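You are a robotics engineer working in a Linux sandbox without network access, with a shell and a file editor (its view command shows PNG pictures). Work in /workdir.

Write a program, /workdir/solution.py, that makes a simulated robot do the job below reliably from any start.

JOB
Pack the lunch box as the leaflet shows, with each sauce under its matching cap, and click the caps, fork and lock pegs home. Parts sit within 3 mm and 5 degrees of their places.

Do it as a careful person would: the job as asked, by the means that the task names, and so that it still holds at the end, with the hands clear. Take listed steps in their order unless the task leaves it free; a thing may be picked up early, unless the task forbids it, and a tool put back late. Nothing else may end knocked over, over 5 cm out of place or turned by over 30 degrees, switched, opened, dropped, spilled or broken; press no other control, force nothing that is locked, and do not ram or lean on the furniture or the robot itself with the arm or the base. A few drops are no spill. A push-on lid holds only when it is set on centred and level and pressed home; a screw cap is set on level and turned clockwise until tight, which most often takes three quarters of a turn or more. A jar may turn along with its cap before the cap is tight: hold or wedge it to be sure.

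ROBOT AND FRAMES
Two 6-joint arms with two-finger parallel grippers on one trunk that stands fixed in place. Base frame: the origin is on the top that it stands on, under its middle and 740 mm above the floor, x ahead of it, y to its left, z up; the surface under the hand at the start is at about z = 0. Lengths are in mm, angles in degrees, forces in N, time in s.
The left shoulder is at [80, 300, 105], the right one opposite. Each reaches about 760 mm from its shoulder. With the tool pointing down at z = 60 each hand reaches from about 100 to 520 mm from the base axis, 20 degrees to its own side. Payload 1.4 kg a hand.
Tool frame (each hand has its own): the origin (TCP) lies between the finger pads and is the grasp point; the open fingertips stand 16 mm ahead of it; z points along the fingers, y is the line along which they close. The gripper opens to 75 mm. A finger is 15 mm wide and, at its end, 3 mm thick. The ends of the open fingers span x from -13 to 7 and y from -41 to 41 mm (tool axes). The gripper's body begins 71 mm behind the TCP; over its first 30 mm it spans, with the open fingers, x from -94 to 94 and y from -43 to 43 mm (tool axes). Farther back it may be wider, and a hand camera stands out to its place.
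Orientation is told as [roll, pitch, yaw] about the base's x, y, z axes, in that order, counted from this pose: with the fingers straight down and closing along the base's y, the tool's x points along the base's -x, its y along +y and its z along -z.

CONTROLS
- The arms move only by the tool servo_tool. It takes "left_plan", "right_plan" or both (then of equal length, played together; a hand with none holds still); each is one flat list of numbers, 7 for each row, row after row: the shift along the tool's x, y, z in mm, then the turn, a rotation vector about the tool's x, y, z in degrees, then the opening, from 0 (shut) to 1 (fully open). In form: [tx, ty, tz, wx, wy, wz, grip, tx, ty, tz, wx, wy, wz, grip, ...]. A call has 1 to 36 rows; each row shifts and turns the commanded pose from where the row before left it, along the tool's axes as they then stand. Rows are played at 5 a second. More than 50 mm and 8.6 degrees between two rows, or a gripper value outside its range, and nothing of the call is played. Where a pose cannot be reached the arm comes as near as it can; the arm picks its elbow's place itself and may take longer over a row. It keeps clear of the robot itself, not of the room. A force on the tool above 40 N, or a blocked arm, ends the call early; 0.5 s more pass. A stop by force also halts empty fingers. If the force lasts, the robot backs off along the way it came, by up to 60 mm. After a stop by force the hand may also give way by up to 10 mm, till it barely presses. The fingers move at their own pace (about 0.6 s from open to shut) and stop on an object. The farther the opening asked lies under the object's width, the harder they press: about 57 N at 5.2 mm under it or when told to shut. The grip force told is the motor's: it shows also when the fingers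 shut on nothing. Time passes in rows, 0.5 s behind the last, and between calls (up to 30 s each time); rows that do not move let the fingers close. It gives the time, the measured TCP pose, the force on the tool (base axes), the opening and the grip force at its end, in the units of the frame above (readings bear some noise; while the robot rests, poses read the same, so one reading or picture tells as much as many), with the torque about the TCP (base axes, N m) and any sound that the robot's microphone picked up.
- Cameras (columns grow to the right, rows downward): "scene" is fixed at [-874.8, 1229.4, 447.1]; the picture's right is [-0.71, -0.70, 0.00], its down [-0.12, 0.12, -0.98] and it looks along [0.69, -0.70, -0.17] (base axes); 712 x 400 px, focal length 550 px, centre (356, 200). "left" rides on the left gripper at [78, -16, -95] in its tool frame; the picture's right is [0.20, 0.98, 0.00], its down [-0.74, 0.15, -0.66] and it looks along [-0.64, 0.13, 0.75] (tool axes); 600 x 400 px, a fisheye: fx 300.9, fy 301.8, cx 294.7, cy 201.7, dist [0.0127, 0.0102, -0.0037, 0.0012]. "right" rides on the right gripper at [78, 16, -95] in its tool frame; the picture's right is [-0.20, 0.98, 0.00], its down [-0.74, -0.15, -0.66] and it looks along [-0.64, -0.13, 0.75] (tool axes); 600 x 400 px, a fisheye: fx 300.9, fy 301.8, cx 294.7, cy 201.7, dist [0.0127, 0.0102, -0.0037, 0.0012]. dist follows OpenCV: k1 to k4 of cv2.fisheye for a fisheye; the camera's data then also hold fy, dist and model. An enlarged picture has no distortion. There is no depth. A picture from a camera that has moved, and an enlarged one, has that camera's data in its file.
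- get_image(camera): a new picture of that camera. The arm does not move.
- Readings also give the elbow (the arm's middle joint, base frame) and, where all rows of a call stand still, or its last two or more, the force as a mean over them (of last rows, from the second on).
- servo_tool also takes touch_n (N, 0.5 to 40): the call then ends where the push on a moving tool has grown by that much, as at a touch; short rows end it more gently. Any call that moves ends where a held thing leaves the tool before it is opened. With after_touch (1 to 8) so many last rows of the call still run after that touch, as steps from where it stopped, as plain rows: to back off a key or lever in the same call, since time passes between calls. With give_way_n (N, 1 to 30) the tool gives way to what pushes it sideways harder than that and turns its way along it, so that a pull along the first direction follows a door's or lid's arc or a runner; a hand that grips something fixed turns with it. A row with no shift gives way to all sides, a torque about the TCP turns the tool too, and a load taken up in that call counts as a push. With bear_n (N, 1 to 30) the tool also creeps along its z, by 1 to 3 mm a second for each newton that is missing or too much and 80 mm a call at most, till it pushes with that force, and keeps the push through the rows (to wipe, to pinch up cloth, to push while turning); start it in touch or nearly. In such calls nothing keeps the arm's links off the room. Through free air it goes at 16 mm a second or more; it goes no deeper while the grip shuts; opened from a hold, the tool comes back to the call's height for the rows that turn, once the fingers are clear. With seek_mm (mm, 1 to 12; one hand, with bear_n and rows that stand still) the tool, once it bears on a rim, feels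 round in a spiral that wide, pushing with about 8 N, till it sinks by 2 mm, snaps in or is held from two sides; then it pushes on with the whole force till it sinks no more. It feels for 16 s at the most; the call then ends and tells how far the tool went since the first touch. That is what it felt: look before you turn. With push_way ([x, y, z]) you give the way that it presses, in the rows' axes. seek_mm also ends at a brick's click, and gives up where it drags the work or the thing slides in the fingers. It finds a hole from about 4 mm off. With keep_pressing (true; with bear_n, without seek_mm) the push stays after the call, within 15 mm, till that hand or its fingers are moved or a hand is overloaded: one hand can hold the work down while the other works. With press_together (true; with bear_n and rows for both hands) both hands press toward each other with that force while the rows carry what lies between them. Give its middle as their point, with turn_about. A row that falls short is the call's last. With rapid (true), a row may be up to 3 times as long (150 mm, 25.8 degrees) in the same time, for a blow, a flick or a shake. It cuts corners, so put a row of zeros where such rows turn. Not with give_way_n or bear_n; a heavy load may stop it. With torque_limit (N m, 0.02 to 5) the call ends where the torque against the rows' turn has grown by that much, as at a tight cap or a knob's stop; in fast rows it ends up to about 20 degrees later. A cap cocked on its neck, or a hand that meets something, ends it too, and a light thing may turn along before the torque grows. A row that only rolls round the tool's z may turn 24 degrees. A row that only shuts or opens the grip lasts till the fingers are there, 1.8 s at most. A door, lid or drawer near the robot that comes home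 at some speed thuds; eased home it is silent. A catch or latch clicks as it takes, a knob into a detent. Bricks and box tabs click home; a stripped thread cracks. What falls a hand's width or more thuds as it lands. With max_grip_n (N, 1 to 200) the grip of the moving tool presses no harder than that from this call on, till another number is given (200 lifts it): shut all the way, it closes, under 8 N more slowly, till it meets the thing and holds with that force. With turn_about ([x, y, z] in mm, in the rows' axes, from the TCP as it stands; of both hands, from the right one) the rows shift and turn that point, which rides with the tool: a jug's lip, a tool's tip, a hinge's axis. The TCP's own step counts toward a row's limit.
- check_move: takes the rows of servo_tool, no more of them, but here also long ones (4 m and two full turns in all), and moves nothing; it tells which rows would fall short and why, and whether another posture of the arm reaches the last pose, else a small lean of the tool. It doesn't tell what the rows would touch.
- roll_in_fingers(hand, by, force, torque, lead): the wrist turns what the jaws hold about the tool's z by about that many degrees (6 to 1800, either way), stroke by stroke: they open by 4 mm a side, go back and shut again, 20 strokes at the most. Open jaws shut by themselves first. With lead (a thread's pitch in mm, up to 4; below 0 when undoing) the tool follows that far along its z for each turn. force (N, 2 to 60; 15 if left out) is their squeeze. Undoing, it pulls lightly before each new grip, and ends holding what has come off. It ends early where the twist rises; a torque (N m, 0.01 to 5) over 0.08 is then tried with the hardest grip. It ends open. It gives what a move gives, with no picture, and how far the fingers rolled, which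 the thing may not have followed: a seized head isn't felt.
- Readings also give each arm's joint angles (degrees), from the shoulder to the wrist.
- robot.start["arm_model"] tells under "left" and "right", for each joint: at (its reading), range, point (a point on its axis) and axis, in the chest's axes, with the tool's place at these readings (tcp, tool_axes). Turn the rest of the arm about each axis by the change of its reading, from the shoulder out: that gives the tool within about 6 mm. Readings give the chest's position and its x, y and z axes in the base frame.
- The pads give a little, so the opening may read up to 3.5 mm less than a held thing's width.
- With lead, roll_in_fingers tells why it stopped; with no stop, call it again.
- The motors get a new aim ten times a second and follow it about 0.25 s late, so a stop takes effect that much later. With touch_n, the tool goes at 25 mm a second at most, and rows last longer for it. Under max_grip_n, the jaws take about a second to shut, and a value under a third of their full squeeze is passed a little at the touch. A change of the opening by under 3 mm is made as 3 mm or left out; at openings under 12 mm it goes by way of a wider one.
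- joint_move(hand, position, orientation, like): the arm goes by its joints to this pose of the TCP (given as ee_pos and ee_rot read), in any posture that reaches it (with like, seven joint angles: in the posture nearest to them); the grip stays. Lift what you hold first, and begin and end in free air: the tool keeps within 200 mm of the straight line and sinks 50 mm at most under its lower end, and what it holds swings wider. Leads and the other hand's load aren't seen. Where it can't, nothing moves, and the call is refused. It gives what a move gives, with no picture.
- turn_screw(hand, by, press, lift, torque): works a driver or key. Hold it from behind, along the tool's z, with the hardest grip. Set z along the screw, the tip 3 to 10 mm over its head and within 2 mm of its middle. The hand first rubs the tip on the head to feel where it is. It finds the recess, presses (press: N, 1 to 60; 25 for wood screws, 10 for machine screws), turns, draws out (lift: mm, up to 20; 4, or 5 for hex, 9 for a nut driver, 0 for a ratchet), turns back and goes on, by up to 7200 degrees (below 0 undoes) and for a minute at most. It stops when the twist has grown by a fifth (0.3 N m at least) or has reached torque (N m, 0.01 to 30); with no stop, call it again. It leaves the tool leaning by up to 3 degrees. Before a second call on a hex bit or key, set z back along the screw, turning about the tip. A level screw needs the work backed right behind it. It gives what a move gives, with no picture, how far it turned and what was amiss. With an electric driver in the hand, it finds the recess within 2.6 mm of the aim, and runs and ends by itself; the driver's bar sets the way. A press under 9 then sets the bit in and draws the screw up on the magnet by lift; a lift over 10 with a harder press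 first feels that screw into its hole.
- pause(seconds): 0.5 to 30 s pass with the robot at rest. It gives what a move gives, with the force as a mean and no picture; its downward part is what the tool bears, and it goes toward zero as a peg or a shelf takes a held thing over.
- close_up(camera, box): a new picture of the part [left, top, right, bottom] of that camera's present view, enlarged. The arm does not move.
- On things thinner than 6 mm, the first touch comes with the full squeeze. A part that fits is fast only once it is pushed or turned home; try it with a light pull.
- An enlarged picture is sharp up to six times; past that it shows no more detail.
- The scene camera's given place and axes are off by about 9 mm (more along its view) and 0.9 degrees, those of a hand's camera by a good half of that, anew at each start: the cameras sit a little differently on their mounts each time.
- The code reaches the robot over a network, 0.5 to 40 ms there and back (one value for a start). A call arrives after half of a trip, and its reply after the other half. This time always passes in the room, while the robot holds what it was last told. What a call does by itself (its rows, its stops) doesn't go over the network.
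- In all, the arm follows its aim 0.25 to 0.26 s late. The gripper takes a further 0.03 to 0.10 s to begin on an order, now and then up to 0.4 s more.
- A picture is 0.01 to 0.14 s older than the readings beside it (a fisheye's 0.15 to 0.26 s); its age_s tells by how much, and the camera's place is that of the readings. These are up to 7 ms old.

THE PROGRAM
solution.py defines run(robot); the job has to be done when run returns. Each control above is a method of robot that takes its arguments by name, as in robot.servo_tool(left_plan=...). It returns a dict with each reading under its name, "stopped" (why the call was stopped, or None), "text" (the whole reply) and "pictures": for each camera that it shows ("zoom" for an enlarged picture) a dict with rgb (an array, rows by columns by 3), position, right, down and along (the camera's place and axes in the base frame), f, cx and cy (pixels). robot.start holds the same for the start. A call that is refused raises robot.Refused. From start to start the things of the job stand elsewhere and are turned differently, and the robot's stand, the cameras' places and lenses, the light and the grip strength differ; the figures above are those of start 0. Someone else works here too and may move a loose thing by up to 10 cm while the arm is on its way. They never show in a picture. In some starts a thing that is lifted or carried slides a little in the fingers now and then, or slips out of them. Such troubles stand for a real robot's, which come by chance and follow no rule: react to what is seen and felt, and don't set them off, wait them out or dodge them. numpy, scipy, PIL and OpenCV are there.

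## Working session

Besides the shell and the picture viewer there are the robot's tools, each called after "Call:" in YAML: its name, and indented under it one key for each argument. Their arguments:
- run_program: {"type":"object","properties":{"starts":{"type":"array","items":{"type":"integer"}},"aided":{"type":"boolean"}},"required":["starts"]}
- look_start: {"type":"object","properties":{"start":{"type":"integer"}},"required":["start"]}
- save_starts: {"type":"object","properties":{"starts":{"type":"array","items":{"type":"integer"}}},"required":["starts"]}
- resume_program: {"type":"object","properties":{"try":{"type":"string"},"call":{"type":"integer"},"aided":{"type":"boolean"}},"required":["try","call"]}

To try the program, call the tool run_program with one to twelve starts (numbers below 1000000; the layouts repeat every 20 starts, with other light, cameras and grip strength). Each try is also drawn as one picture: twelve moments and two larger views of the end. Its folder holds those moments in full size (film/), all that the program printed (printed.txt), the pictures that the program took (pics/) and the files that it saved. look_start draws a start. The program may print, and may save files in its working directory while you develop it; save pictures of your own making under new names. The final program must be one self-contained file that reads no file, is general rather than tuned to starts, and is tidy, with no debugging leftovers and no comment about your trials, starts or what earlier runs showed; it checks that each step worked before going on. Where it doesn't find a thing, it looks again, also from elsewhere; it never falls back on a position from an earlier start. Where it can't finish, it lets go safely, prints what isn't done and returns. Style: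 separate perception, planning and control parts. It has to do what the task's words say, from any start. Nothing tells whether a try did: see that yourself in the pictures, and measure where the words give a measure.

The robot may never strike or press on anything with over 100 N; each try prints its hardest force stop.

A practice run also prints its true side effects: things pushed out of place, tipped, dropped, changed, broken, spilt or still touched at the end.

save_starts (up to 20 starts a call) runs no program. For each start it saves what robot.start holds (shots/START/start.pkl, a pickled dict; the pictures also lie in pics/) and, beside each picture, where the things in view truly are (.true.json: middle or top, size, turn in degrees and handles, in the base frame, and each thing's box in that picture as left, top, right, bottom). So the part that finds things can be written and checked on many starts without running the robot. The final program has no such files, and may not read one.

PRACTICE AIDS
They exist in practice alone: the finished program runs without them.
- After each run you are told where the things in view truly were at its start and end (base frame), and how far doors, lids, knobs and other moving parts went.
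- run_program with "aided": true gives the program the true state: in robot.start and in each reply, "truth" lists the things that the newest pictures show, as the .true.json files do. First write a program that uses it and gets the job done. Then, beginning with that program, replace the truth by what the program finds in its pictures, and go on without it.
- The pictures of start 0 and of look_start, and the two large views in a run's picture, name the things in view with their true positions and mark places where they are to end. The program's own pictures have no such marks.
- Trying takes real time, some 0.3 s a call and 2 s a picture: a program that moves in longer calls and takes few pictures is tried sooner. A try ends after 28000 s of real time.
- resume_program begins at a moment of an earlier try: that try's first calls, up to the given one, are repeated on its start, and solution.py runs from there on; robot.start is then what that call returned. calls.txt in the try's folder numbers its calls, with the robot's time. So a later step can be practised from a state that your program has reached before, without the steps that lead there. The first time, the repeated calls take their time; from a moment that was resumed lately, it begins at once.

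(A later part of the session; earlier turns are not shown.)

Call:
run_program:
  starts: [82,83,84,85,86]
  aided: true

```text
start 82: the program ran to its end; ended at 560 s after 198 calls; force stops 0; side effects: none; picture: runs/061_start82/film.png
truly, at the start (base frame, mm): lunch box middle [336.0, 5.0, 33.0], turned -4.0 degrees; ice pack middle [414.0, 372.0, 12.0], turned -89.0 degrees; rolled lettuce wrap middle [344.0, 371.0, 20.0], turned -89.0 degrees; long divider middle [284.0, 358.0, 30.0], turned -89.0 degrees; short divider middle [286.0, 224.0, 30.0], turned -89.0 degrees; ketchup pot middle [229.0, 353.0, 26.0], turned -89.0 degrees; mustard pot middle [230.0, 283.0, 26.0], turned -89.0 degrees; mayo pot middle [228.0, 423.0, 26.0], turned -89.0 degrees; mini shaker middle [229.0, 213.0, 29.0], turned -89.0 degrees; lunch box lid middle [326.0, -248.0, 20.0], turned -76.0 degrees; red pot cap middle [300.0, -403.0, 10.0], turned -76.0 degrees; yellow pot cap middle [433.0, -371.0, 10.0], turned -76.0 degrees; white pot cap middle [367.0, -387.0, 10.0], turned -76.0 degrees; lunch fork middle [203.0, -268.0, 17.0], turned -76.0 degrees; lock peg middle [416.0, 225.0, 19.0], turned -89.0 degrees; lock peg middle [351.0, 224.0, 19.0], turned -89.0 degrees
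truly, at the end (base frame, mm): lunch box middle [214.0, -23.0, 33.0], turned 44.0 degrees; ice pack middle [423.0, 63.0, 8.0], turned -31.0 degrees; rolled lettuce wrap middle [344.0, 371.0, 21.0], turned -89.0 degrees; long divider middle [284.0, 358.0, 31.0], turned -89.0 degrees; short divider middle [286.0, 223.0, 30.0], turned -89.0 degrees; ketchup pot middle [229.0, 353.0, 27.0], turned -89.0 degrees; mustard pot middle [230.0, 283.0, 26.0], turned -89.0 degrees; mayo pot middle [228.0, 423.0, 27.0], turned -89.0 degrees; mini shaker middle [229.0, 213.0, 29.0], turned -89.0 degrees; lunch box lid middle [326.0, -248.0, 20.0], turned -76.0 degrees; red pot cap middle [300.0, -403.0, 10.0], turned -76.0 degrees; yellow pot cap middle [433.0, -371.0, 10.0], turned -76.0 degrees; white pot cap middle [367.0, -387.0, 10.0], turned -76.0 degrees; lunch fork middle [141.0, -339.0, 6.0], turned -75.0 degrees; lock peg middle [416.0, 225.0, 19.0], turned -89.0 degrees; lock peg middle [351.0, 224.0, 19.0], turned -89.0 degrees
missing [] box [332.1 7.6] -4@44
  faces 882/4 947/4
found fork@92 [177 -415 4] 177 true [177 -414 6] 0
@94 Trying again: the fork is not where it was
@104 Trying again: the right arm fell short
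  faces 561/4 586/4
found fork@108 [140 -338 7] 5 true [141 -339 6] 0
STUCK the fork lies where the fingers cannot take it
  faces 496/3 723/3
found ice pack@138 [387 79 6] 179 true [390 78 8] 180
  faces 743/3 986/3
found ice pack@165 [383 77 6] 180 true [387 77 8] 180
  faces 919/3 819/3
found ice pack@196 [419 64 7] 1 true [423 63 8] 0
Stopped: test over. Not done: ice pack, wrap, long divider, short divider, ketchup pot, mustard pot, mayo pot, red cap, yellow cap, white cap, shaker, lid, fork, lock peg, lock peg.

start 83: the program ran to its end; ended at 533 s after 171 calls; force stops 0; side effects: none; picture: runs/061_start83/film.png
truly, at the start (base frame, mm): lunch box middle [302.0, -72.0, 33.0], turned -100.0 degrees; ice pack middle [372.0, 279.0, 12.0], turned -89.0 degrees; rolled lettuce wrap middle [302.0, 278.0, 20.0], turned -89.0 degrees; long divider middle [242.0, 264.0, 30.0], turned -89.0 degrees; short divider middle [245.0, 129.0, 30.0], turned -89.0 degrees; ketchup pot middle [187.0, 258.0, 26.0], turned -89.0 degrees; mustard pot middle [189.0, 188.0, 26.0], turned -89.0 degrees; mayo pot middle [185.0, 328.0, 26.0], turned -89.0 degrees; mini shaker middle [188.0, 118.0, 29.0], turned -89.0 degrees; lunch box lid middle [290.0, -325.0, 20.0], turned -81.0 degrees; red pot cap middle [252.0, -477.0, 10.0], turned -81.0 degrees; yellow pot cap middle [387.0, -456.0, 10.0], turned -81.0 degrees; white pot cap middle [320.0, -467.0, 10.0], turned -81.0 degrees; lunch fork middle [167.0, -335.0, 17.0], turned -81.0 degrees; lock peg middle [375.0, 132.0, 19.0], turned -89.0 degrees; lock peg middle [310.0, 131.0, 19.0], turned -89.0 degrees
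truly, at the end (base frame, mm): lunch box middle [195.0, -72.0, 33.0], turned 147.0 degrees; ice pack middle [406.0, 1.0, 8.0], turned 35.0 degrees; rolled lettuce wrap middle [302.0, 278.0, 21.0], turned -89.0 degrees; long divider middle [242.0, 264.0, 31.0], turned -89.0 degrees; short divider middle [245.0, 129.0, 30.0], turned -89.0 degrees; ketchup pot middle [187.0, 258.0, 27.0], turned -89.0 degrees; mustard pot middle [189.0, 188.0, 26.0], turned -89.0 degrees; mayo pot middle [185.0, 328.0, 27.0], turned -89.0 degrees; mini shaker middle [188.0, 118.0, 29.0], turned -89.0 degrees; lunch box lid middle [290.0, -325.0, 20.0], turned -81.0 degrees; red pot cap middle [252.0, -477.0, 10.0], turned -81.0 degrees; yellow pot cap middle [387.0, -456.0, 10.0], turned -81.0 degrees; white pot cap middle [320.0, -467.0, 10.0], turned -81.0 degrees; lunch fork middle [167.0, -335.0, 17.0], turned -81.0 degrees; lock peg middle [375.0, 132.0, 19.0], turned -89.0 degrees; lock peg middle [310.0, 131.0, 19.0], turned -89.0 degrees
found short divider@58 [252 133 29] 0 true [245 129 30] 0
missing [] box [310.1 -67.5] -100@58
STUCK the fork lies where the fingers cannot take it
  faces 483/3 729/3
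found ice pack@108 [387 -1 8] 180 true [379 -7 8] 180
  faces 567/3 816/3
found ice pack@135 [384 -25 8] 180 true [376 -30 8] 180
  faces 640/3 623/3
found ice pack@169 [415 7 9] 0 true [406 1 8] 0
Stopped: test over. Not done: ice pack, wrap, long divider, short divider, ketchup pot, mustard pot, mayo pot, red cap, yellow cap, white cap, shaker, lid, fork, lock peg, lock peg.

start 84: the program ran to its end; ended at 662 s after 230 calls; force stops 0; side effects: none; picture: runs/061_start84/film.png
truly, at the start (base frame, mm): lunch box middle [254.0, 19.0, 33.0], turned 108.0 degrees; ice pack middle [427.0, 372.0, 12.0], turned -89.0 degrees; rolled lettuce wrap middle [357.0, 371.0, 20.0], turned -89.0 degrees; long divider middle [297.0, 358.0, 30.0], turned -89.0 degrees; short divider middle [298.0, 223.0, 30.0], turned -89.0 degrees; ketchup pot middle [242.0, 353.0, 26.0], turned -89.0 degrees; mustard pot middle [243.0, 283.0, 26.0], turned -89.0 degrees; mayo pot middle [241.0, 423.0, 26.0], turned -89.0 degrees; mini shaker middle [241.0, 213.0, 29.0], turned -89.0 degrees; lunch box lid middle [345.0, -245.0, 20.0], turned -78.0 degrees; red pot cap middle [316.0, -400.0, 10.0], turned -78.0 degrees; yellow pot cap middle [449.0, -371.0, 10.0], turned -78.0 degrees; white pot cap middle [383.0, -385.0, 10.0], turned -78.0 degrees; lunch fork middle [222.0, -263.0, 17.0], turned -78.0 degrees; lock peg middle [428.0, 225.0, 19.0], turned -89.0 degrees; lock peg middle [363.0, 224.0, 19.0], turned -89.0 degrees
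truly, at the end (base frame, mm): lunch box middle [212.0, -21.0, 33.0], turned 135.0 degrees; ice pack middle [398.0, 11.0, 8.0], turned 79.0 degrees; rolled lettuce wrap middle [357.0, 371.0, 21.0], turned -89.0 degrees; long divider middle [297.0, 358.0, 31.0], turned -89.0 degrees; short divider middle [298.0, 223.0, 30.0], turned -89.0 degrees; ketchup pot middle [242.0, 353.0, 27.0], turned -89.0 degrees; mustard pot middle [243.0, 283.0, 26.0], turned -89.0 degrees; mayo pot middle [241.0, 423.0, 27.0], turned -89.0 degrees; mini shaker middle [241.0, 213.0, 29.0], turned -89.0 degrees; lunch box lid middle [345.0, -245.0, 20.0], turned -78.0 degrees; red pot cap middle [316.0, -400.0, 10.0], turned -78.0 degrees; yellow pot cap middle [449.0, -371.0, 10.0], turned -78.0 degrees; white pot cap middle [383.0, -385.0, 10.0], turned -78.0 degrees; lunch fork middle [339.0, 101.0, 6.0], turned 2.0 degrees; lock peg middle [428.0, 225.0, 19.0], turned -89.0 degrees; lock peg middle [363.0, 224.0, 19.0], turned -89.0 degrees
missing [] box [253.4 18.0] 107@46
  faces 661/4 334/4
found fork@91 [256 -362 10] 5 true [259 -361 10] 0
  faces -195/3 513/4
found fork@126 [367 135 5] 178 true [366 136 6] 180
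  faces 738/4 373/4
found fork@166 [339 101 5] 1 true [339 101 6] 0
  faces 591/3 826/3
found ice pack@195 [386 -34 8] 180 true [386 -34 8] 180
  faces 844/3 788/3
found ice pack@228 [398 10 8] 1 true [398 11 8] 0
Stopped: test over. Not done: ice pack, wrap, long divider, short divider, ketchup pot, mustard pot, mayo pot, red cap, yellow cap, white cap, shaker, lid, fork, lock peg, lock peg.

start 85: the program ran to its end; ended at 1035 s after 327 calls; force stops 0; side effects: none; picture: runs/061_start85/film.png
truly, at the start (base frame, mm): lunch box middle [318.0, 4.0, 33.0], turned -89.0 degrees; ice pack middle [419.0, 385.0, 12.0], turned -86.0 degrees; rolled lettuce wrap middle [349.0, 380.0, 20.0], turned -86.0 degrees; long divider middle [290.0, 364.0, 30.0], turned -86.0 degrees; short divider middle [299.0, 229.0, 30.0], turned -86.0 degrees; ketchup pot middle [236.0, 355.0, 26.0], turned -86.0 degrees; mustard pot middle [240.0, 286.0, 26.0], turned -86.0 degrees; mayo pot middle [231.0, 425.0, 26.0], turned -86.0 degrees; mini shaker middle [243.0, 216.0, 29.0], turned -86.0 degrees; lunch box lid middle [338.0, -246.0, 20.0], turned -83.0 degrees; red pot cap middle [294.0, -397.0, 10.0], turned -83.0 degrees; yellow pot cap middle [429.0, -381.0, 10.0], turned -83.0 degrees; white pot cap middle [361.0, -389.0, 10.0], turned -83.0 degrees; lunch fork middle [214.0, -251.0, 17.0], turned -83.0 degrees; lock peg middle [429.0, 238.0, 19.0], turned -86.0 degrees; lock peg middle [364.0, 234.0, 19.0], turned -86.0 degrees
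truly, at the end (base frame, mm): lunch box middle [227.0, -30.0, 33.0], turned 166.0 degrees; ice pack middle [284.0, 115.0, 8.0], turned 0.0 degrees; rolled lettuce wrap middle [349.0, 380.0, 21.0], turned -86.0 degrees; long divider middle [290.0, 364.0, 31.0], turned -86.0 degrees; short divider middle [302.0, 230.0, 30.0], turned -86.0 degrees; ketchup pot middle [236.0, 355.0, 27.0], turned -86.0 degrees; mustard pot middle [240.0, 285.0, 26.0], turned -86.0 degrees; mayo pot middle [231.0, 425.0, 27.0], turned -86.0 degrees; mini shaker middle [243.0, 215.0, 29.0], turned -86.0 degrees; lunch box lid middle [338.0, -246.0, 20.0], turned -83.0 degrees; red pot cap middle [294.0, -397.0, 10.0], turned -83.0 degrees; yellow pot cap middle [429.0, -381.0, 10.0], turned -83.0 degrees; white pot cap middle [361.0, -389.0, 10.0], turned -83.0 degrees; lunch fork middle [389.0, 109.0, 6.0], turned 90.0 degrees; lock peg middle [429.0, 238.0, 19.0], turned -86.0 degrees; lock peg middle [364.0, 233.0, 19.0], turned -86.0 degrees
found short divider@52 [302 217 29] 0 true [299 229 30] 0
missing [] box [320.1 -7.1] -89@52
  faces 758/4 344/4
found fork@102 [385 -51 5] 1 true [383 -39 6] 0
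  faces -361/2 293/4
found fork@136 [366 108 5] 176 true [363 119 6] 180
  faces -28/3 386/4
found fork@163 [280 105 5] 175 true [276 114 6] 180
  faces -142/0 -31/4
found fork@192 [384 30 4] 178 true [379 41 6] 0
@199 Trying again: the fork is not where it was
  faces 647/4 -112/3
found fork@210 [393 98 5] 1 true [389 109 6] 0
  faces 840/3 691/3
found ice pack@237 [202 103 6] 0 true [197 114 8] 0
  faces 615/3 854/3
found ice pack@269 [431 0 8] 180 true [427 13 8] 180
  faces 567/3 811/3
found ice pack@299 [151 101 5] 180 true [146 112 8] 180
  faces 751/3 600/3
found ice pack@326 [289 104 6] 1 true [284 115 8] 0
Stopped: test over. Not done: ice pack, wrap, long divider, short divider, ketchup pot, mustard pot, mayo pot, red cap, yellow cap, white cap, shaker, lid, fork, lock peg, lock peg.

start 86: the program ran to its end; ended at 658 s after 240 calls; force stops 0; side effects: none; picture: runs/061_start86/film.png
truly, at the start (base frame, mm): lunch box middle [307.0, 95.0, 33.0], turned 177.0 degrees; ice pack middle [417.0, 437.0, 12.0], turned -90.0 degrees; rolled lettuce wrap middle [347.0, 437.0, 20.0], turned -90.0 degrees; long divider middle [287.0, 425.0, 31.0], turned -90.0 degrees; short divider middle [287.0, 290.0, 30.0], turned -90.0 degrees; ketchup pot middle [232.0, 420.0, 26.0], turned -90.0 degrees; mustard pot middle [232.0, 350.0, 26.0], turned -90.0 degrees; mayo pot middle [232.0, 490.0, 27.0], turned -90.0 degrees; mini shaker middle [230.0, 280.0, 29.0], turned -90.0 degrees; lunch box lid middle [364.0, -171.0, 20.0], turned -91.0 degrees; red pot cap middle [300.0, -315.0, 10.0], turned -91.0 degrees; yellow pot cap middle [436.0, -318.0, 10.0], turned -91.0 degrees; white pot cap middle [368.0, -316.0, 10.0], turned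 -91.0 degrees; lunch fork middle [240.0, -159.0, 17.0], turned -91.0 degrees; lock peg middle [417.0, 290.0, 19.0], turned -90.0 degrees; lock peg middle [352.0, 290.0, 19.0], turned -90.0 degrees
truly, at the end (base frame, mm): lunch box middle [229.0, 62.0, 33.0], turned -149.0 degrees; ice pack middle [437.0, 162.0, 8.0], turned -160.0 degrees; rolled lettuce wrap middle [347.0, 436.0, 21.0], turned -90.0 degrees; long divider middle [287.0, 424.0, 31.0], turned -90.0 degrees; short divider middle [287.0, 290.0, 30.0], turned -90.0 degrees; ketchup pot middle [232.0, 420.0, 27.0], turned -90.0 degrees; mustard pot middle [232.0, 350.0, 26.0], turned -90.0 degrees; mayo pot middle [232.0, 490.0, 27.0], turned -90.0 degrees; mini shaker middle [230.0, 280.0, 29.0], turned -90.0 degrees; lunch box lid middle [364.0, -171.0, 20.0], turned -91.0 degrees; red pot cap middle [300.0, -315.0, 10.0], turned -91.0 degrees; yellow pot cap middle [436.0, -318.0, 10.0], turned -91.0 degrees; white pot cap middle [368.0, -316.0, 10.0], turned -91.0 degrees; lunch fork middle [408.0, 43.0, 6.0], turned 72.0 degrees; lock peg middle [417.0, 290.0, 19.0], turned -90.0 degrees; lock peg middle [352.0, 290.0, 19.0], turned -90.0 degrees
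missing [] box [307.8 92.8] 176@40
  faces 907/4 646/4
found fork@90 [149 -128 5] 3 true [151 -128 6] 0
  faces -27/4 -94/4
found fork@127 [409 42 7] 24 true [408 43 6] 180
STUCK the fork lies where the fingers cannot take it
  faces 420/3 619/3
found ice pack@158 [408 187 8] 180 true [405 190 8] 180
  faces 501/3 793/3
found ice pack@184 [411 390 12] 179 true [405 394 12] 180
@197 Trying again: stopped in row 5 (left hand): the held thing left the tool; the commanded pose is now the measured one
  faces 461/3 749/3
found ice pack@207 [416 384 12] 180 true [410 387 12] 180
  faces 827/3 717/3
found ice pack@238 [440 158 8] 0 true [437 162 8] 0
Stopped: test over. Not done: ice pack, wrap, long divider, short divider, ketchup pot, mustard pot, mayo pot, red cap, yellow cap, white cap, shaker, lid, fork, lock peg, lock peg.
```

```bash
cd /workdir; wc -l src/*.py; diff -r src_v9 src | head -400
```

```text
   213 src/a_geometry.py
   281 src/b_models.py
   393 src/c_vision.py
   352 src/d_estimate.py
   550 src/e_plan.py
   181 src/f_control.py
   515 src/g_job.py
  2485 total
diff -r src_v9/b_models.py src/b_models.py
144a145,149
>     def turned(self, vector):
>         """The pose of such a thing, in its former axes, after a turn about its middle."""
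>         half = self.shape.height / 2
>         return pose((0, 0, half), turn(vector)) @ pose((0, 0, -half))
> 
275a281
> ENDS = {ICE_PACK: (-58, 47), FORK: (-52, 12)}  # the x at which a flat thing is held to be turned over, and its width
diff -r src_v9/c_vision.py src/c_vision.py
360a361,366
>     def either_face(self, shots):
>         """This fit, or that of the thing on its other face if the shots bear that out clearly better."""
>         up, down = (Fit(self.kind, self.frame @ self.kind.turned((roll, 0, 0)), (2, 2, 1, 1, 1, 1), shots)
>                     for roll in (0, 180))
>         return down if len(down.sightings) > 1 and down.merit > up.merit + 50 else self
> 
diff -r src_v9/d_estimate.py src/d_estimate.py
176a177,180
>     @property
>     def face_down(self):
>         return self.kind in ENDS and tilt_of(self.pose) > 60
> 
183,184c187
<         half, change = self.kind.shape.height / 2, np.eye(len(self.belief.spread))
<         other = pose((0, 0, half), turn(vector)) @ pose((0, 0, -half))
---
>         other, change = self.kind.turned(vector), np.eye(len(self.belief.spread))
diff -r src_v9/e_plan.py src/e_plan.py
18a19
>     tipping: bool = False  # whether it serves to turn the part over
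149a151,163
> def underside_grasp(step, hand):
>     """Holds to move a flat part that lies face down."""
>     grasp = usual_grasp(step, hand)
>     return replace(grasp, holds=step.kind.turned((180, 0, 0)) @ grasp.holds, rises=())
> 
> 
> def tipping_grasp(step, hand):
>     """Holds by one end of a flat part that lies face down, leaning toward the other."""
>     x, width = ENDS[step.kind]
>     holds = step.kind.turned((180, 0, 0)) @ holds_at((x, 0, step.grip[2]), (180,), (-35, -30, -25))
>     return Grasp(hand, holds, width, (), tipping=True)
> 
> 
253a268,269
>     if part.face_down:
>         return [(180, 0, 0)]
259c275
< def free_spots(world, part):
---
> def free_spots(world, part, ways=()):
264c280
<     for way in ways_to_rest(part):
---
>     for way in ways or ways_to_rest(part):
289a306,323
> def rate_tippings(world, part, grasp):
>     """For each hold: the best pose from which the part, stood on its far end, tips onto its foot, and the merit."""
>     spots, end = next(free_spots(world, part, [(0, 0, 0)]), None), pose((part.kind.shape.corners[:, 0].max(), 0, 0))
>     if spots is None:
>         raise Stuck(f"there is no room to turn the {part.name} over")
>     spots = spots @ end @ pose(axes=turn((0, 72, 0))) @ inverse(end)
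>     tools = spots @ grasp.holds[:, None]
>     merits = rate(grasp.hand, tools, 40, clearance(hand_points(FULL_OPENING), tools, world.obstacles(part) + [TABLE]))
>     return spots[merits.argmax(1)], merits.max(1)
> 
> 
> def rate_onward(world, step, grasp):
>     """For each hold, the merit of what it is meant for."""
>     if grasp.tipping:
>         return rate_tippings(world, step.part, grasp)[1]
>     return rate_places(world, step, grasp)[2] if grasp.rises else np.full(len(grasp.holds), UNFIT)
> 
> 
293,296c327,329
<     grasps = [usual_grasp(step, world.hands[step.hand])]
<     for widened in (False, True):
<         if widened:
<             grasps = [make(step, hand) for make in (usual_grasp, awkward_grasp) for hand in world.hands.values()]
---
>     makers = (tipping_grasp, underside_grasp) if part.face_down else (usual_grasp, awkward_grasp)
>     all_grasps = [make(step, hand) for make in makers for hand in world.hands.values()]
>     for grasps in ([makers[0](step, world.hands[step.hand])], all_grasps):
299,300c332
<         onward = np.concatenate([rate_places(world, step, grasp)[2] if grasp.rises else np.full(len(grasp.holds), UNFIT)
<                                  for grasp in grasps])
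---
>         onward = np.concatenate([rate_onward(world, step, grasp) for grasp in grasps])
312a345,346
>     elif way.tipping:
>         spot = rate_tippings(world, part, way)[0][0] @ inverse(turned[best])
464,465c498,502
< def plan_view(hand, target, distance=230.0, avoid=()):
<     """A tool pose from which the camera has target clear of the fingers, and not from the yaws to avoid."""
---
> def plan_view(hand, target, distance, avoid, across):
>     """A tool pose from which the camera has target clear of the fingers, and not from the yaws to avoid.
> 
>     If across is a level direction, the view slants that way or against it.
>     """
474a512,513
>     sights = (tools @ camera_mount(hand.side))[:, :3, 3] - target
>     merits += 15 * np.minimum(np.abs(sights @ across) / np.linalg.norm(sights, axis=1), 0.65)
diff -r src_v9/f_control.py src/f_control.py
29c29
<     def send(self, aims, rest):
---
>     def send(self, aims, rest, resumptions=6):
30a31
>         path = [self.aim]
32,33c33,34
<             aims = [*np.linspace(self.aim, aims[0], int(np.abs(aims[0] - self.aim).sum() / 7) + 2)[1:], *aims[1:]]
<         frames = [chain(self.hand.side, angles)[0] for angles in [self.aim, *aims]]
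---
>             path = [*np.linspace(self.aim, aims[0], int(np.abs(aims[0] - self.aim).sum() / 7) + 2), *aims[1:]]
>         frames = [chain(self.hand.side, angles)[0] for angles in path]
48c49,52
<                 raise Trouble(self.reply["stopped"])
---
>                 if not (resumptions and self.load_only_yielded()):
>                     raise Trouble(self.reply["stopped"])
>                 reached = np.abs(np.array(path) - self.aim - self.sag).sum(1).argmin()
>                 return self.send(path[reached:], rest, resumptions - 1)
52c56,60
<         self.aim = aims[-1] if len(aims) else self.aim
---
>         self.aim = path[-1]
> 
>     def load_only_yielded(self):
>         """Whether a soft thing was taken for one that has left the fingers, though they still press on it."""
>         return "left the tool" in self.reply["stopped"] and self.opening > 0 and self.holds()
165c173
<     def view_of(self, target, distance=230.0, unlike=1):
---
>     def view_of(self, target, distance=230.0, unlike=1, across=(0, 0, 0)):
167c175
<         tool, yaw = plan_view(self.hand, np.asarray(target, float), distance, self.view_yaws[:unlike])
---
>         tool, yaw = plan_view(self.hand, np.asarray(target, float), distance, self.view_yaws[:unlike], across)
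diff -r src_v9/g_job.py src/g_job.py
94c94,97
<             self.world.adopt(self.arm.hand, thing, fit)
---
>             if thing.kind is FORK:  # only from the side does its head show which face is up
>                 view = self.arm.view_of(fit.middle, 240, 0, across=fit.frame[:3, 1])
>                 shots.append(self.world.shot(self.arm.hand, view, thing))
>             self.world.adopt(self.arm.hand, thing, fit.either_face(shots) if thing.kind in ENDS else fit)
244,248c247
<         try:
<             self.arm.sink(step.tool(rise), step.guide + 1 - rise)
<         except Trouble:  # a soft thing that touches down can pass for one that has left the fingers
<             if not (step.shut and self.arm.holds() and step.offset()[2] < step.proud):
<                 raise
---
>         self.arm.sink(step.tool(rise), step.guide + 1 - rise)
```

```bash
cd /workdir; cat src/g_job.py
```

```text
# ======================================================================================
# The job: looking for things
# ======================================================================================

NUDGED = (0.7, 0.7, 0, 0, 0, 0.4)  # doubt that the box gains when something is put into it
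PUSHED = (6, 6, 0.3, 0.3, 0.3, 4)  # doubt about a resting thing that is not quite where it was
GRIPPED = (0.8, 0.4, 1, 0.5, 1.2, 0.5)  # doubt about a part in the fingers, in the tool's axes
PICKED_UP = (1.5, 0.4, 2.5, 1, 5, 1)  # the same after a fall
CARRIED = (0.3, 0.1, 0.3, 0.2, 0.5, 0.2)
SLID = (2, 0.3, 7, 0.3, 4, 0.3)
SEATED = (1, 1, 1, 1, 1, 1)  # doubt about a part that was let go in its seat
TAMPED = (1, 1, 3, 2, 2, 1)
UNSEATED = (4, 4, 4, 5, 5, 4)
PROBES = [(0, 0), (0, 0), (-1.4, 0), (1.4, 0), (0, 1), (0, -1)]  # where to aim, in the tool's axes, after each miss


class Scout:
    """Moves the hands' cameras about until things are found. One arm at a time is at work."""

    def __init__(self, robot):
        self.world = World(robot.start)
        self.arms = {name: Arm(robot, self.world, name) for name in SIDES}
        self.arm, self.box, self.just_found = self.arms["left"], self.world.add(BOX), None

    def use(self, name):
        """Gives the middle of the table to one arm; the other goes to its own side."""
        if self.arm.name != name:
            self.arm.park()
        self.arm = self.arms[name]

    def calibrate(self, arm):
        arm.park()
        for opening in (FULL_OPENING, 42, 14):
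            arm.grip(opening, rest=3)
            self.world.see_fingers(arm.hand, arm.picture())

    def survey_box(self, colours):
        """Looks at the box from several sides, which also shows the arm's errors. Gives the rings' colours."""
        sightings = 0
        for count, (x, y) in enumerate([(310, 0), (300, 70), (300, -70), (380, 0), (230, 0), (310, 0), (310, 0)]):
            target = self.box.pose[:3, 3] + (0, 0, 40) if self.box.found else (x, y, 40)
            view = self.arm.view_of(target, 250, count)
            if self.observe(view, self.box, target, 220):
                sightings += 1
                colours = colours or self.world.read_marks(self.arm.hand, view, self.box)
            if sightings >= 3 and colours:
                break
        return colours

    def survey(self, parts):
        """Looks over the arm's side of the table until its tray and the parts have each been seen twice."""
        tray, hand, confirmed = self.world.add(TRAY), self.arm.hand, set()
        for thing in [tray] + parts:
            thing.local = flat_pose(320, 300 * hand.side, 0)
        for count, (x, y) in enumerate([(-45, 0), (10, -30), (-30, -90), (-50, 40), (-70, -50), (40, 40), (0, 110)]):
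            middle = tray.pose[:3, 3]
            view = self.arm.view_of(middle + (x, y * hand.side, 20), 260, int(count > 1))
            for thing in [tray] + parts:
                if thing.found:
                    seen = self.world.see(hand, view, thing)
                    confirmed.update([thing] * bool(seen.good()))
                    thing.found = thing in confirmed or seen.in_view < 2 * thing.shape.radius
                if not thing.found and tray.found and count < 4:
                    self.world.search(hand, view, thing, tray.pose[:3, 3], 200, lowest=1)
                elif not thing.found:
                    self.world.search(hand, view, thing, middle, 260)
            if tray.found and confirmed.issuperset(parts):
                break
        for part in [part for part in parts if part not in confirmed]:
            part.lose()
            with suppress(Stuck):  # it is looked for again when its turn comes
                self.find(part, widest_gap(self.world, tray))
        self.world.holders += [(part.kind.holder, part.pose) for part in parts if part.found and part.kind.holder]

    def observe(self, view, thing, middle=None, radius=135):
        """Updates a resting thing from a picture, searching for it if it has been moved."""
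        if thing.found and self.world.see(self.arm.hand, view, thing, (PUSHED, pose(thing.middle))).good():
            return True
        middle = thing.middle if middle is None else middle
        return not thing.handled and self.world.search(self.arm.hand, view, thing, middle, radius)

    def pinpoint(self, thing, fit):
        """Checks where a thing seems to lie in a first shot by two more from close by, and takes that for its pose."""
        shots = list(fit.shots)
        for count, distance in enumerate((210, 170)):
            view = self.arm.view_of(fit.middle, distance, count + 1)
            if self.observe(view, thing, fit.middle, 45):
                return True
            shots.insert(0, self.world.shot(self.arm.hand, view, thing))
        fit = self.world.locate(thing, shots, fit.middle, 25)
        if fit and len(fit.sightings) > 1 and fit.merit > 0:
            if thing.kind is FORK:  # only from the side does its head show which face is up
                view = self.arm.view_of(fit.middle, 240, 0, across=fit.frame[:3, 1])
                shots.append(self.world.shot(self.arm.hand, view, thing))
            self.world.adopt(self.arm.hand, thing, fit.either_face(shots) if thing.kind in ENDS else fit)
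            if thing.middle[2] > 8 and outside(self.box.shape, self.box.pose, thing.middle[:2]) == 0:
                thing.attach(self.box)
        return thing.found

    def find(self, thing, place=None):
        """Looks for a lost thing at a likely place, or else where it last was, and then all around."""
        last, ruled_out = np.r_[(thing.middle if place is None else place)[:2], 25], []
        around = [np.array([x, y, 25]) for x in (210, 380) for y in range(-420, 421, 140)]
        for target in [last, last] + sorted(around, key=lambda place: np.linalg.norm(place - last)):
            if not self.arm.load and target[1] * self.arm.hand.side < -90:
                self.use("left" if target[1] > 0 else "right")
            view = self.arm.view_of(target, 250)
            if not self.observe(view, thing, target, 200) and thing is not self.box:
                self.world.see(self.arm.hand, view, self.box, (PUSHED,))
                fit = self.world.locate(thing, [self.world.shot(self.arm.hand, view, thing)], target, 160, ruled_out)
                ruled_out = [fit] if fit and not self.pinpoint(thing, fit) else []
            if thing.found:
                self.just_found = thing
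                return
        raise Stuck(f"the {thing.name} was not found")


# ======================================================================================
# The job: handling things
# ======================================================================================


class Handler(Scout):
    """Takes, puts down, puts in and presses home, by sight."""

    def check_place(self, thing, trusted):
        """Updates a thing from a new picture. A trusted one is only given up if its place shows next to none of it."""
        view = self.arm.picture()
        if not self.observe(view, thing) and (not trusted or self.world.sight(self.arm.hand, view, thing).refutes()):
            thing.lose()

    def approach(self, thing, hold, opening):
        """Brings the fingers to just over a hold on a thing, looking on the way."""
        arm, planned, trusted, self.just_found = self.arm, thing.pose, self.just_found is thing, None
        arm.travel(stand_off(self.world, planned @ hold))
        self.check_place(thing, trusted)
        if thing.found and not apart(planned, thing.pose, 15, 10):
            arm.opening = opening
            arm.glide(above(thing.pose @ hold, 24), 10, 3)
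            self.check_place(thing, trusted=True)
        if not thing.found or apart(planned, thing.pose, 15, 10):
            raise Trouble(f"the {thing.name} is not where it was")
        arm.settle(above(thing.pose @ hold, 20), 1.0)
        arm.glide(above(thing.pose @ hold, 5), 8, 1)

    def reach_round(self, thing, hold, opening, shallow=False):
        """Brings the open fingers to a hold; in a shallow one their tips come to rest on the thing."""
        self.approach(thing, hold, opening)
        if shallow:
            self.arm.settle(above(thing.pose @ hold, 4), 0.7, 3)
            self.arm.glide(above(thing.pose @ hold, -2.5), 3, 2, free=False)
        else:
            self.arm.glide(thing.pose @ hold, 4, 1)
            self.arm.settle(thing.pose @ hold, 0.8, 3)

    def drag(self, hold, opening, path):
        """Pinches the box and slides it along the path."""
        arm, box = self.arm, self.box
        self.reach_round(box, hold, opening)
        arm.grip(0, 40)
        start = box.pose
        hold = inverse(start) @ arm.pose
        try:
            arm.follow(lifted(np.r_[start[None], path] @ hold, 4), 14, 1, free=False)
            arm.glide(path[-1] @ hold, 6, 2, free=False)
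            arm.glide(arm.pose, rest=1, free=False)
        finally:
            there = arm.pose @ inverse(hold)
            box.reset(None, flat_pose(*there[:2, 3], 0, yaw_of(there)), (5, 5, 0.2, 0.1, 0.1, 3))
            arm.grip(opening)
        arm.back_off()
        if not self.observe(arm.picture(), box):
            box.lose()
            self.find(box)

    def check_hold(self, step):
        if not (step.part.held and -9 < self.arm.hand.opening - step.grasp.width < 5 and self.arm.holds()):
            step.part.lose()
            raise Trouble(f"the {step.part.name} is not in the fingers")

    def take(self, step):
        """Closes the fingers on the part."""
        part = step.part
        step.grasp, step.spot = plan_pick(self.world, step)
        self.use(step.grasp.hand.name)
        arm, hold = self.arm, step.grasp.holds[0]
        roll, opening = plan_reach(self.world, part, step.grasp)
        arm.hand.failures.append(part.pose @ hold)
        self.reach_round(part, hold @ roll, opening, step.grasp.shallow)
        miss = six_of(inverse(hold @ PAD) @ inverse(part.pose) @ arm.pose @ PAD)
        if np.linalg.norm(miss[:3]) > 4:
            part.lose()
            raise Trouble(f"the fingers did not get round the {part.name}")
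        for opening in (step.width + 2, step.shut, step.shut - 3.5) if step.shut else (0,):
            if opening >= step.shut or not arm.holds():
                with suppress(Trouble):  # a soft thing that yields can pass for one that has left the fingers
                    arm.grip(opening, step.squeeze)
        miss *= (not step.grasp.shallow) * np.array((1, 0, 1, 0, 0, 0)) + (0, 0, 0, 0, 1, 0)
        part.reset(arm.hand.tool, inverse(hold @ PAD @ pose_of(miss) @ inverse(PAD)), np.zeros(6))
        part.loosen(PICKED_UP if part.handled else GRIPPED, arm.pose @ PAD)
        part.handled, step.clicked = True, False
        self.check_hold(step)
        arm.hand.failures.pop()

    def pick(self, step):
        self.take(step)
        self.arm.glide(lifted(self.arm.pose, 25), 8, 0, free=False)
        self.check_hold(step)

    def put_down(self, step):
        """Sets the held part on its spot and lets go."""
        arm, part = self.arm, step.part
        if any(not apart(failed, step.spot @ inverse(part.local), 15, 15) for failed in arm.hand.failures):
            step.spot = plan_put_down(self.world, part, step.grasp)
        arm.hand.failures.append(step.spot @ inverse(part.local))
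        arm.travel(lifted(arm.hand.failures[-1], 30))
        self.check_hold(step)
        self.world.see(arm.hand, arm.picture(), part, (SLID, arm.pose @ PAD))
        goal = step.spot @ inverse(part.local)
        arm.settle(lifted(goal, 10), 1.0, point=part.local)
        arm.glide(lifted(goal, -2 if step.shut else -5), 4, 2, free=False)
        arm.glide(arm.pose, rest=1, free=False)
        arm.grip(step.grasp.width + 12)
        arm.hand.failures.pop()
        part.lose()
        arm.back_off()

    def watch(self, step, repeated=False):
        """Looks at the held part and at what it goes onto."""
        self.check_hold(step)
        arm, part, before = self.arm, step.part, self.box.pose
        view = arm.picture()
        if not repeated:
            part.loosen(CARRIED, arm.pose @ PAD)
        self.world.see(arm.hand, view, part, (SLID, arm.pose @ PAD), repeated)
        seen = self.world.see(arm.hand, view, self.box, (PUSHED,))
        if step.host is not self.box:
            seen = max(seen, self.world.see(arm.hand, view, step.host), key=Match.good)
        if not seen.good() and seen.in_view > 80 and not self.observe(view, self.box):
            self.box.lose()
        if not self.box.found or apart(before, self.box.pose, 8, 5):
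            raise Trouble("the box is not where it was")

    def lower(self, step, rise):
        self.arm.sink(step.tool(rise), step.guide + 1 - rise)

    def align(self, step, rise):
        """Brings the held part to so far above its goal, by sight."""
        self.lower(step, rise)
        for _ in range(3):
            self.arm.send([], 2)
            self.watch(step, repeated=True)
            if np.linalg.norm(step.offset()[:2]) < 0.8 and np.abs(step.offset()[3:5]).max() < 1.2:
                return
            self.arm.settle(step.tool(rise), 0.6, 4, step.part.local)

    def touch_down(self, step, rise):
        """Lowers the held part the last of its way. One that nothing guides is raised again if it lands aside."""
        arm, height = self.arm, step.guide + 1.5
        way = max(BOTH, key=lambda way: reach_margin(arm.hand, step.tool(height, pitch=5 * way)))
        for height, shift, pitch in step.entry:
            arm.glide(step.tool(height, (way * shift, 0), way * pitch), 4, 1, free=False)
        for _ in range(4):
            arm.settle(step.tool(height), 0.5, 4, step.part.local)
            arm.clicks = 0
            self.lower(step, rise - 2)
            if step.guided or np.linalg.norm(step.offset()[:2]) < 1.1:
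                break
        for shift in step.jiggle:
            arm.glide(step.tool(rise - 2, shift), 3, 1, free=False)
            self.box.loosen(NUDGED)

    def push_home(self, step, point):
        """Presses harder and harder through a point that the tool carries, until the part clicks."""
        arm, lowest = self.arm, self.arm.pose[2, 3] - step.proud - 5
        for share in (0.5, 0.9, 1.3, 1.6, 1.9):
            if not arm.clicks and arm.pose[2, 3] > lowest:
                arm.press(np.array([0, 0, -share * step.push]), point)

    def let_go(self, step):
        """Leaves the held part in its seat; one that can be pushed home in the fingers is pushed first."""
        arm, part = self.arm, step.part
        if step.pushed_in_fingers:
            self.push_home(step, part.local)
        arm.glide(arm.pose, rest=1, free=False)
        arm.grip(step.grasp.width + 6)
        step.presume_seated(SEATED)
        self.box.loosen(NUDGED)
        arm.back_off()
        step.clicked = bool(step.push and arm.clicks)

    def place(self, step):
        arm, part = self.arm, step.part
        (step.goal,), (rise,), (merit,) = rate_places(self.world, step, step.grasp.only(inverse(part.local)))
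        if merit < POOREST:
            step.spot = plan_put_down(self.world, part, step.grasp)
            raise Trouble(f"the {part.name} needs another grasp")
        beside = (inverse(step.host.pose) @ step.tool(0))[:2, :2] @ PROBES[step.misses % len(PROBES)]
        step.goal, seat = pose((*beside, 0)) @ step.goal, (step.host.pose @ step.seat)[:3, 3]
        clear = headroom(self.world.obstacles(), seat) - seat[2]
        arm.travel(step.tool(clear))
        self.watch(step)
        arm.settle(step.tool(clear - 6), 1.0, point=part.local)
        self.align(step, step.guide + 4)
        self.touch_down(step, rise)
        if step.offset()[2] > min(step.proud, rise + 13):
            self.box.loosen(NUDGED)
            self.watch(step)
        if step.offset()[2] > step.proud or np.abs(step.offset()[3:5]).max() > 8:
            step.misses += 1
            raise Trouble(f"the {part.name} does not go in")
        self.let_go(step)

    def reseat(self, step):
        """Takes the part where it lies and lets go of it anew, shifted to its seat if nothing guides it there."""
        self.take(step)
        self.arm.clicks = 0
        if not step.guided:
            step.goal = step.nearest_seat()
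            self.touch_down(step, 0)
        self.let_go(step)

    def tamp(self, step):
        """Presses on the part's top with shut fingertips."""
        arm, tips = self.arm, pose((0, 0, 16))
        hold = plan_tamp(self.world, step, arm.hand)
        self.approach(step.part, hold, 0)
        arm.clicks = 0
        arm.glide(step.part.pose @ hold, 4, 1, free=False)
        if step.push:
            self.push_home(step, tips)
        else:
            arm.sink(step.host.pose @ step.nearest_seat() @ hold)
            arm.press(np.array([0, 0, -5.0]), tips)
        step.presume_seated(TAMPED)
        self.box.loosen(NUDGED)
        arm.back_off()
        step.clicked = bool(step.push and arm.clicks)

    def inspect(self, step):
        """Looks at a part, from other sides too unless it shows in its seat. False if it is not seen near there."""
        arm, part, shown = self.arm, step.part, None
        arm.view_yaws.insert(0, yaw_of(arm.pose @ DOWN))
        for count in range(3):
            view = arm.view_of(part.middle, 190, count) if count else arm.picture()
            self.observe(view, self.box)
            if step.jiggle:  # it misses its seat by too little to be given the benefit of the doubt
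                part.loosen(UNSEATED)
            seen = self.world.see(arm.hand, view, part, (UNSEATED,))
            if step.error()[1] < -2.5:  # one picture tells little of depth, but nothing lies under its seat
                step.presume_seated(SEATED)
                seen = self.world.see(arm.hand, view, part)
            if seen.good() and (step.in_seat() or step.push and step.over_seat()):
                return True
            shown = part.local if seen.good() else shown
            step.presume_seated(SEATED)
        if shown is not None:
            part.reset(step.host, shown, TAMPED)
        return shown is not None

    def is_home(self, step, seen=False):
        """Whether the part sits in its place; if it stands proud or has not clicked, it is pressed first.

        One that stays silent in its seat, however often it is put in anew, is left there.
        """
        for attempt in range(4):
            if not (seen and not attempt or self.inspect(step) or step.clicked):
                step.part.lose()
                return False
            if step.clicked or step.in_seat() and (not step.push or attempt == 3 and step.misses > 2):
                return True
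            if not (step.over_seat() or step.off_its_catch()) or step.shut or step.jiggle or attempt == 3:
                step.misses += 1
                return False
            if step.pushed_in_fingers or step.off_its_catch():
                self.reseat(step)
            else:
                self.tamp(step)


# ======================================================================================
# The job: the whole
# ======================================================================================


class Packer(Handler):
    """Finds the things, brings the box within reach of both arms and works through the leaflet."""

    def __init__(self, robot):
        super().__init__(robot)
        self.steps, self.done, self.berth = [], [], None

    @property
    def todo(self):
        return [step for step in self.steps if step not in self.done]

    def prepare(self):
        colours = None
        for arm in self.arms.values():
            self.calibrate(arm)
        for name in SIDES:
            self.use(name)
            colours = self.survey_box(colours)
        if not colours:
            raise Stuck("the open box with its marked rings was not found")
        self.steps, things = leaflet_steps(colours), {BOX: self.box, CLOSED_BOX: self.box}
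        for step in self.steps:
            step.part, step.host = self.world.add(step.kind), things[step.onto]
            things[step.kind] = step.part
        for name in reversed(SIDES):
            self.use(name)
            parts = [step.part for step in self.steps if step.hand == name]
            self.survey(sorted(parts, key=lambda part: -part.shape.radius))

    def bring_box(self, step):
        """Slides the box to where the steps that are left can be done, unless it stands there."""
        if self.berth is not None and not apart(self.berth, self.box.pose, 14, 7) and not lies_flat(step):
            return
        goal = plan_box_pose(self.world, self.box, self.steps, [step] if lies_flat(step) else self.todo)
        hands = [arm.hand for arm in self.arms.values() if not arm.load]
        for _ in range(7):
            if not apart(goal, self.box.pose, 14, 7):
                break
            plan = plan_drag(self.world, hands, self.box, plan_box_path(self.world, self.box, goal))
            if plan is None:
                break
            self.use(plan[0])
            self.drag(*plan[1:])
        self.berth = None if lies_flat(step) else self.box.pose

    def advance(self, step):
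        """Takes the part one move nearer to its place. True once it is home."""
        part = step.part
        for thing in (self.box, part):
            if not thing.found:
                self.find(thing)
        if self.just_found is part and step.over_seat():
            self.use(step.hand)
            part.attach(step.host)
            if self.is_home(step, seen=True) or not part.found:
                return part.found
        if not (part.held and step.grasp.shallow):
            self.bring_box(step)
        if not part.held:
            self.pick(step)
        self.use(step.grasp.hand.name)
        if step.spot is not None:
            self.put_down(step)
            return False
        self.place(step)
        return self.is_home(step)

    def carry_out(self, step):
        for hand in self.world.hands.values():
            hand.failures.clear()
        for _ in range(20):
            try:
                if self.advance(step):
                    self.done.append(step)
                    return
            except Trouble as trouble:
                self.arm.recover(trouble)
        raise Stuck(f"the {step.part.name} could not be put in its place")

    def close_box(self):
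        """From now on the box, its lid and all that is in it are one thing."""
        self.box.kind = CLOSED_BOX
        for step in self.done:
            step.part.found = False

    def review(self):
        """Looks over the uppermost parts once more. Those that are not in their places count as not done."""
        covered = (ICE_PACK, *POTS.values())
        for step in [step for step in self.done if step.part.found and step.kind not in covered]:
            if not self.inspect(step):
                step.part.lose()
                self.done.remove(step)

    def work(self):
        reviews = 0
        while self.todo:
            step = self.todo[0]
            self.carry_out(step)
            if step.kind is LID:
                self.close_box()
            elif (not self.todo or self.todo[0].kind is LID) and reviews < 5:
                self.review()
                reviews += 1

    def finish(self):
        """Puts down what is still held and takes the hands clear."""
        for step, _ in itertools.product(self.steps, range(4)):
            if step.part.held:
                try:
                    self.use(step.grasp.hand.name)
                    step.spot = plan_put_down(self.world, step.part, step.grasp)
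                    self.put_down(step)
                except (Stuck, Trouble) as trouble:
                    self.arm.recover(trouble)
        with suppress(Trouble):
            self.arm.park()


def run(robot):
    packer = Packer(robot)
    try:
        packer.prepare()
        packer.work()
        silent = ", ".join(step.kind.name for step in packer.steps if step.push and not step.clicked)
        print(f"The lunch box is packed, but no click came from: {silent}." if silent else "The lunch box is packed.")
    except (Stuck, Trouble) as reason:
        print(f"Stopped: {reason}. Not done: {', '.join(step.kind.name for step in packer.todo) or 'the whole job'}.")
    packer.finish()
```

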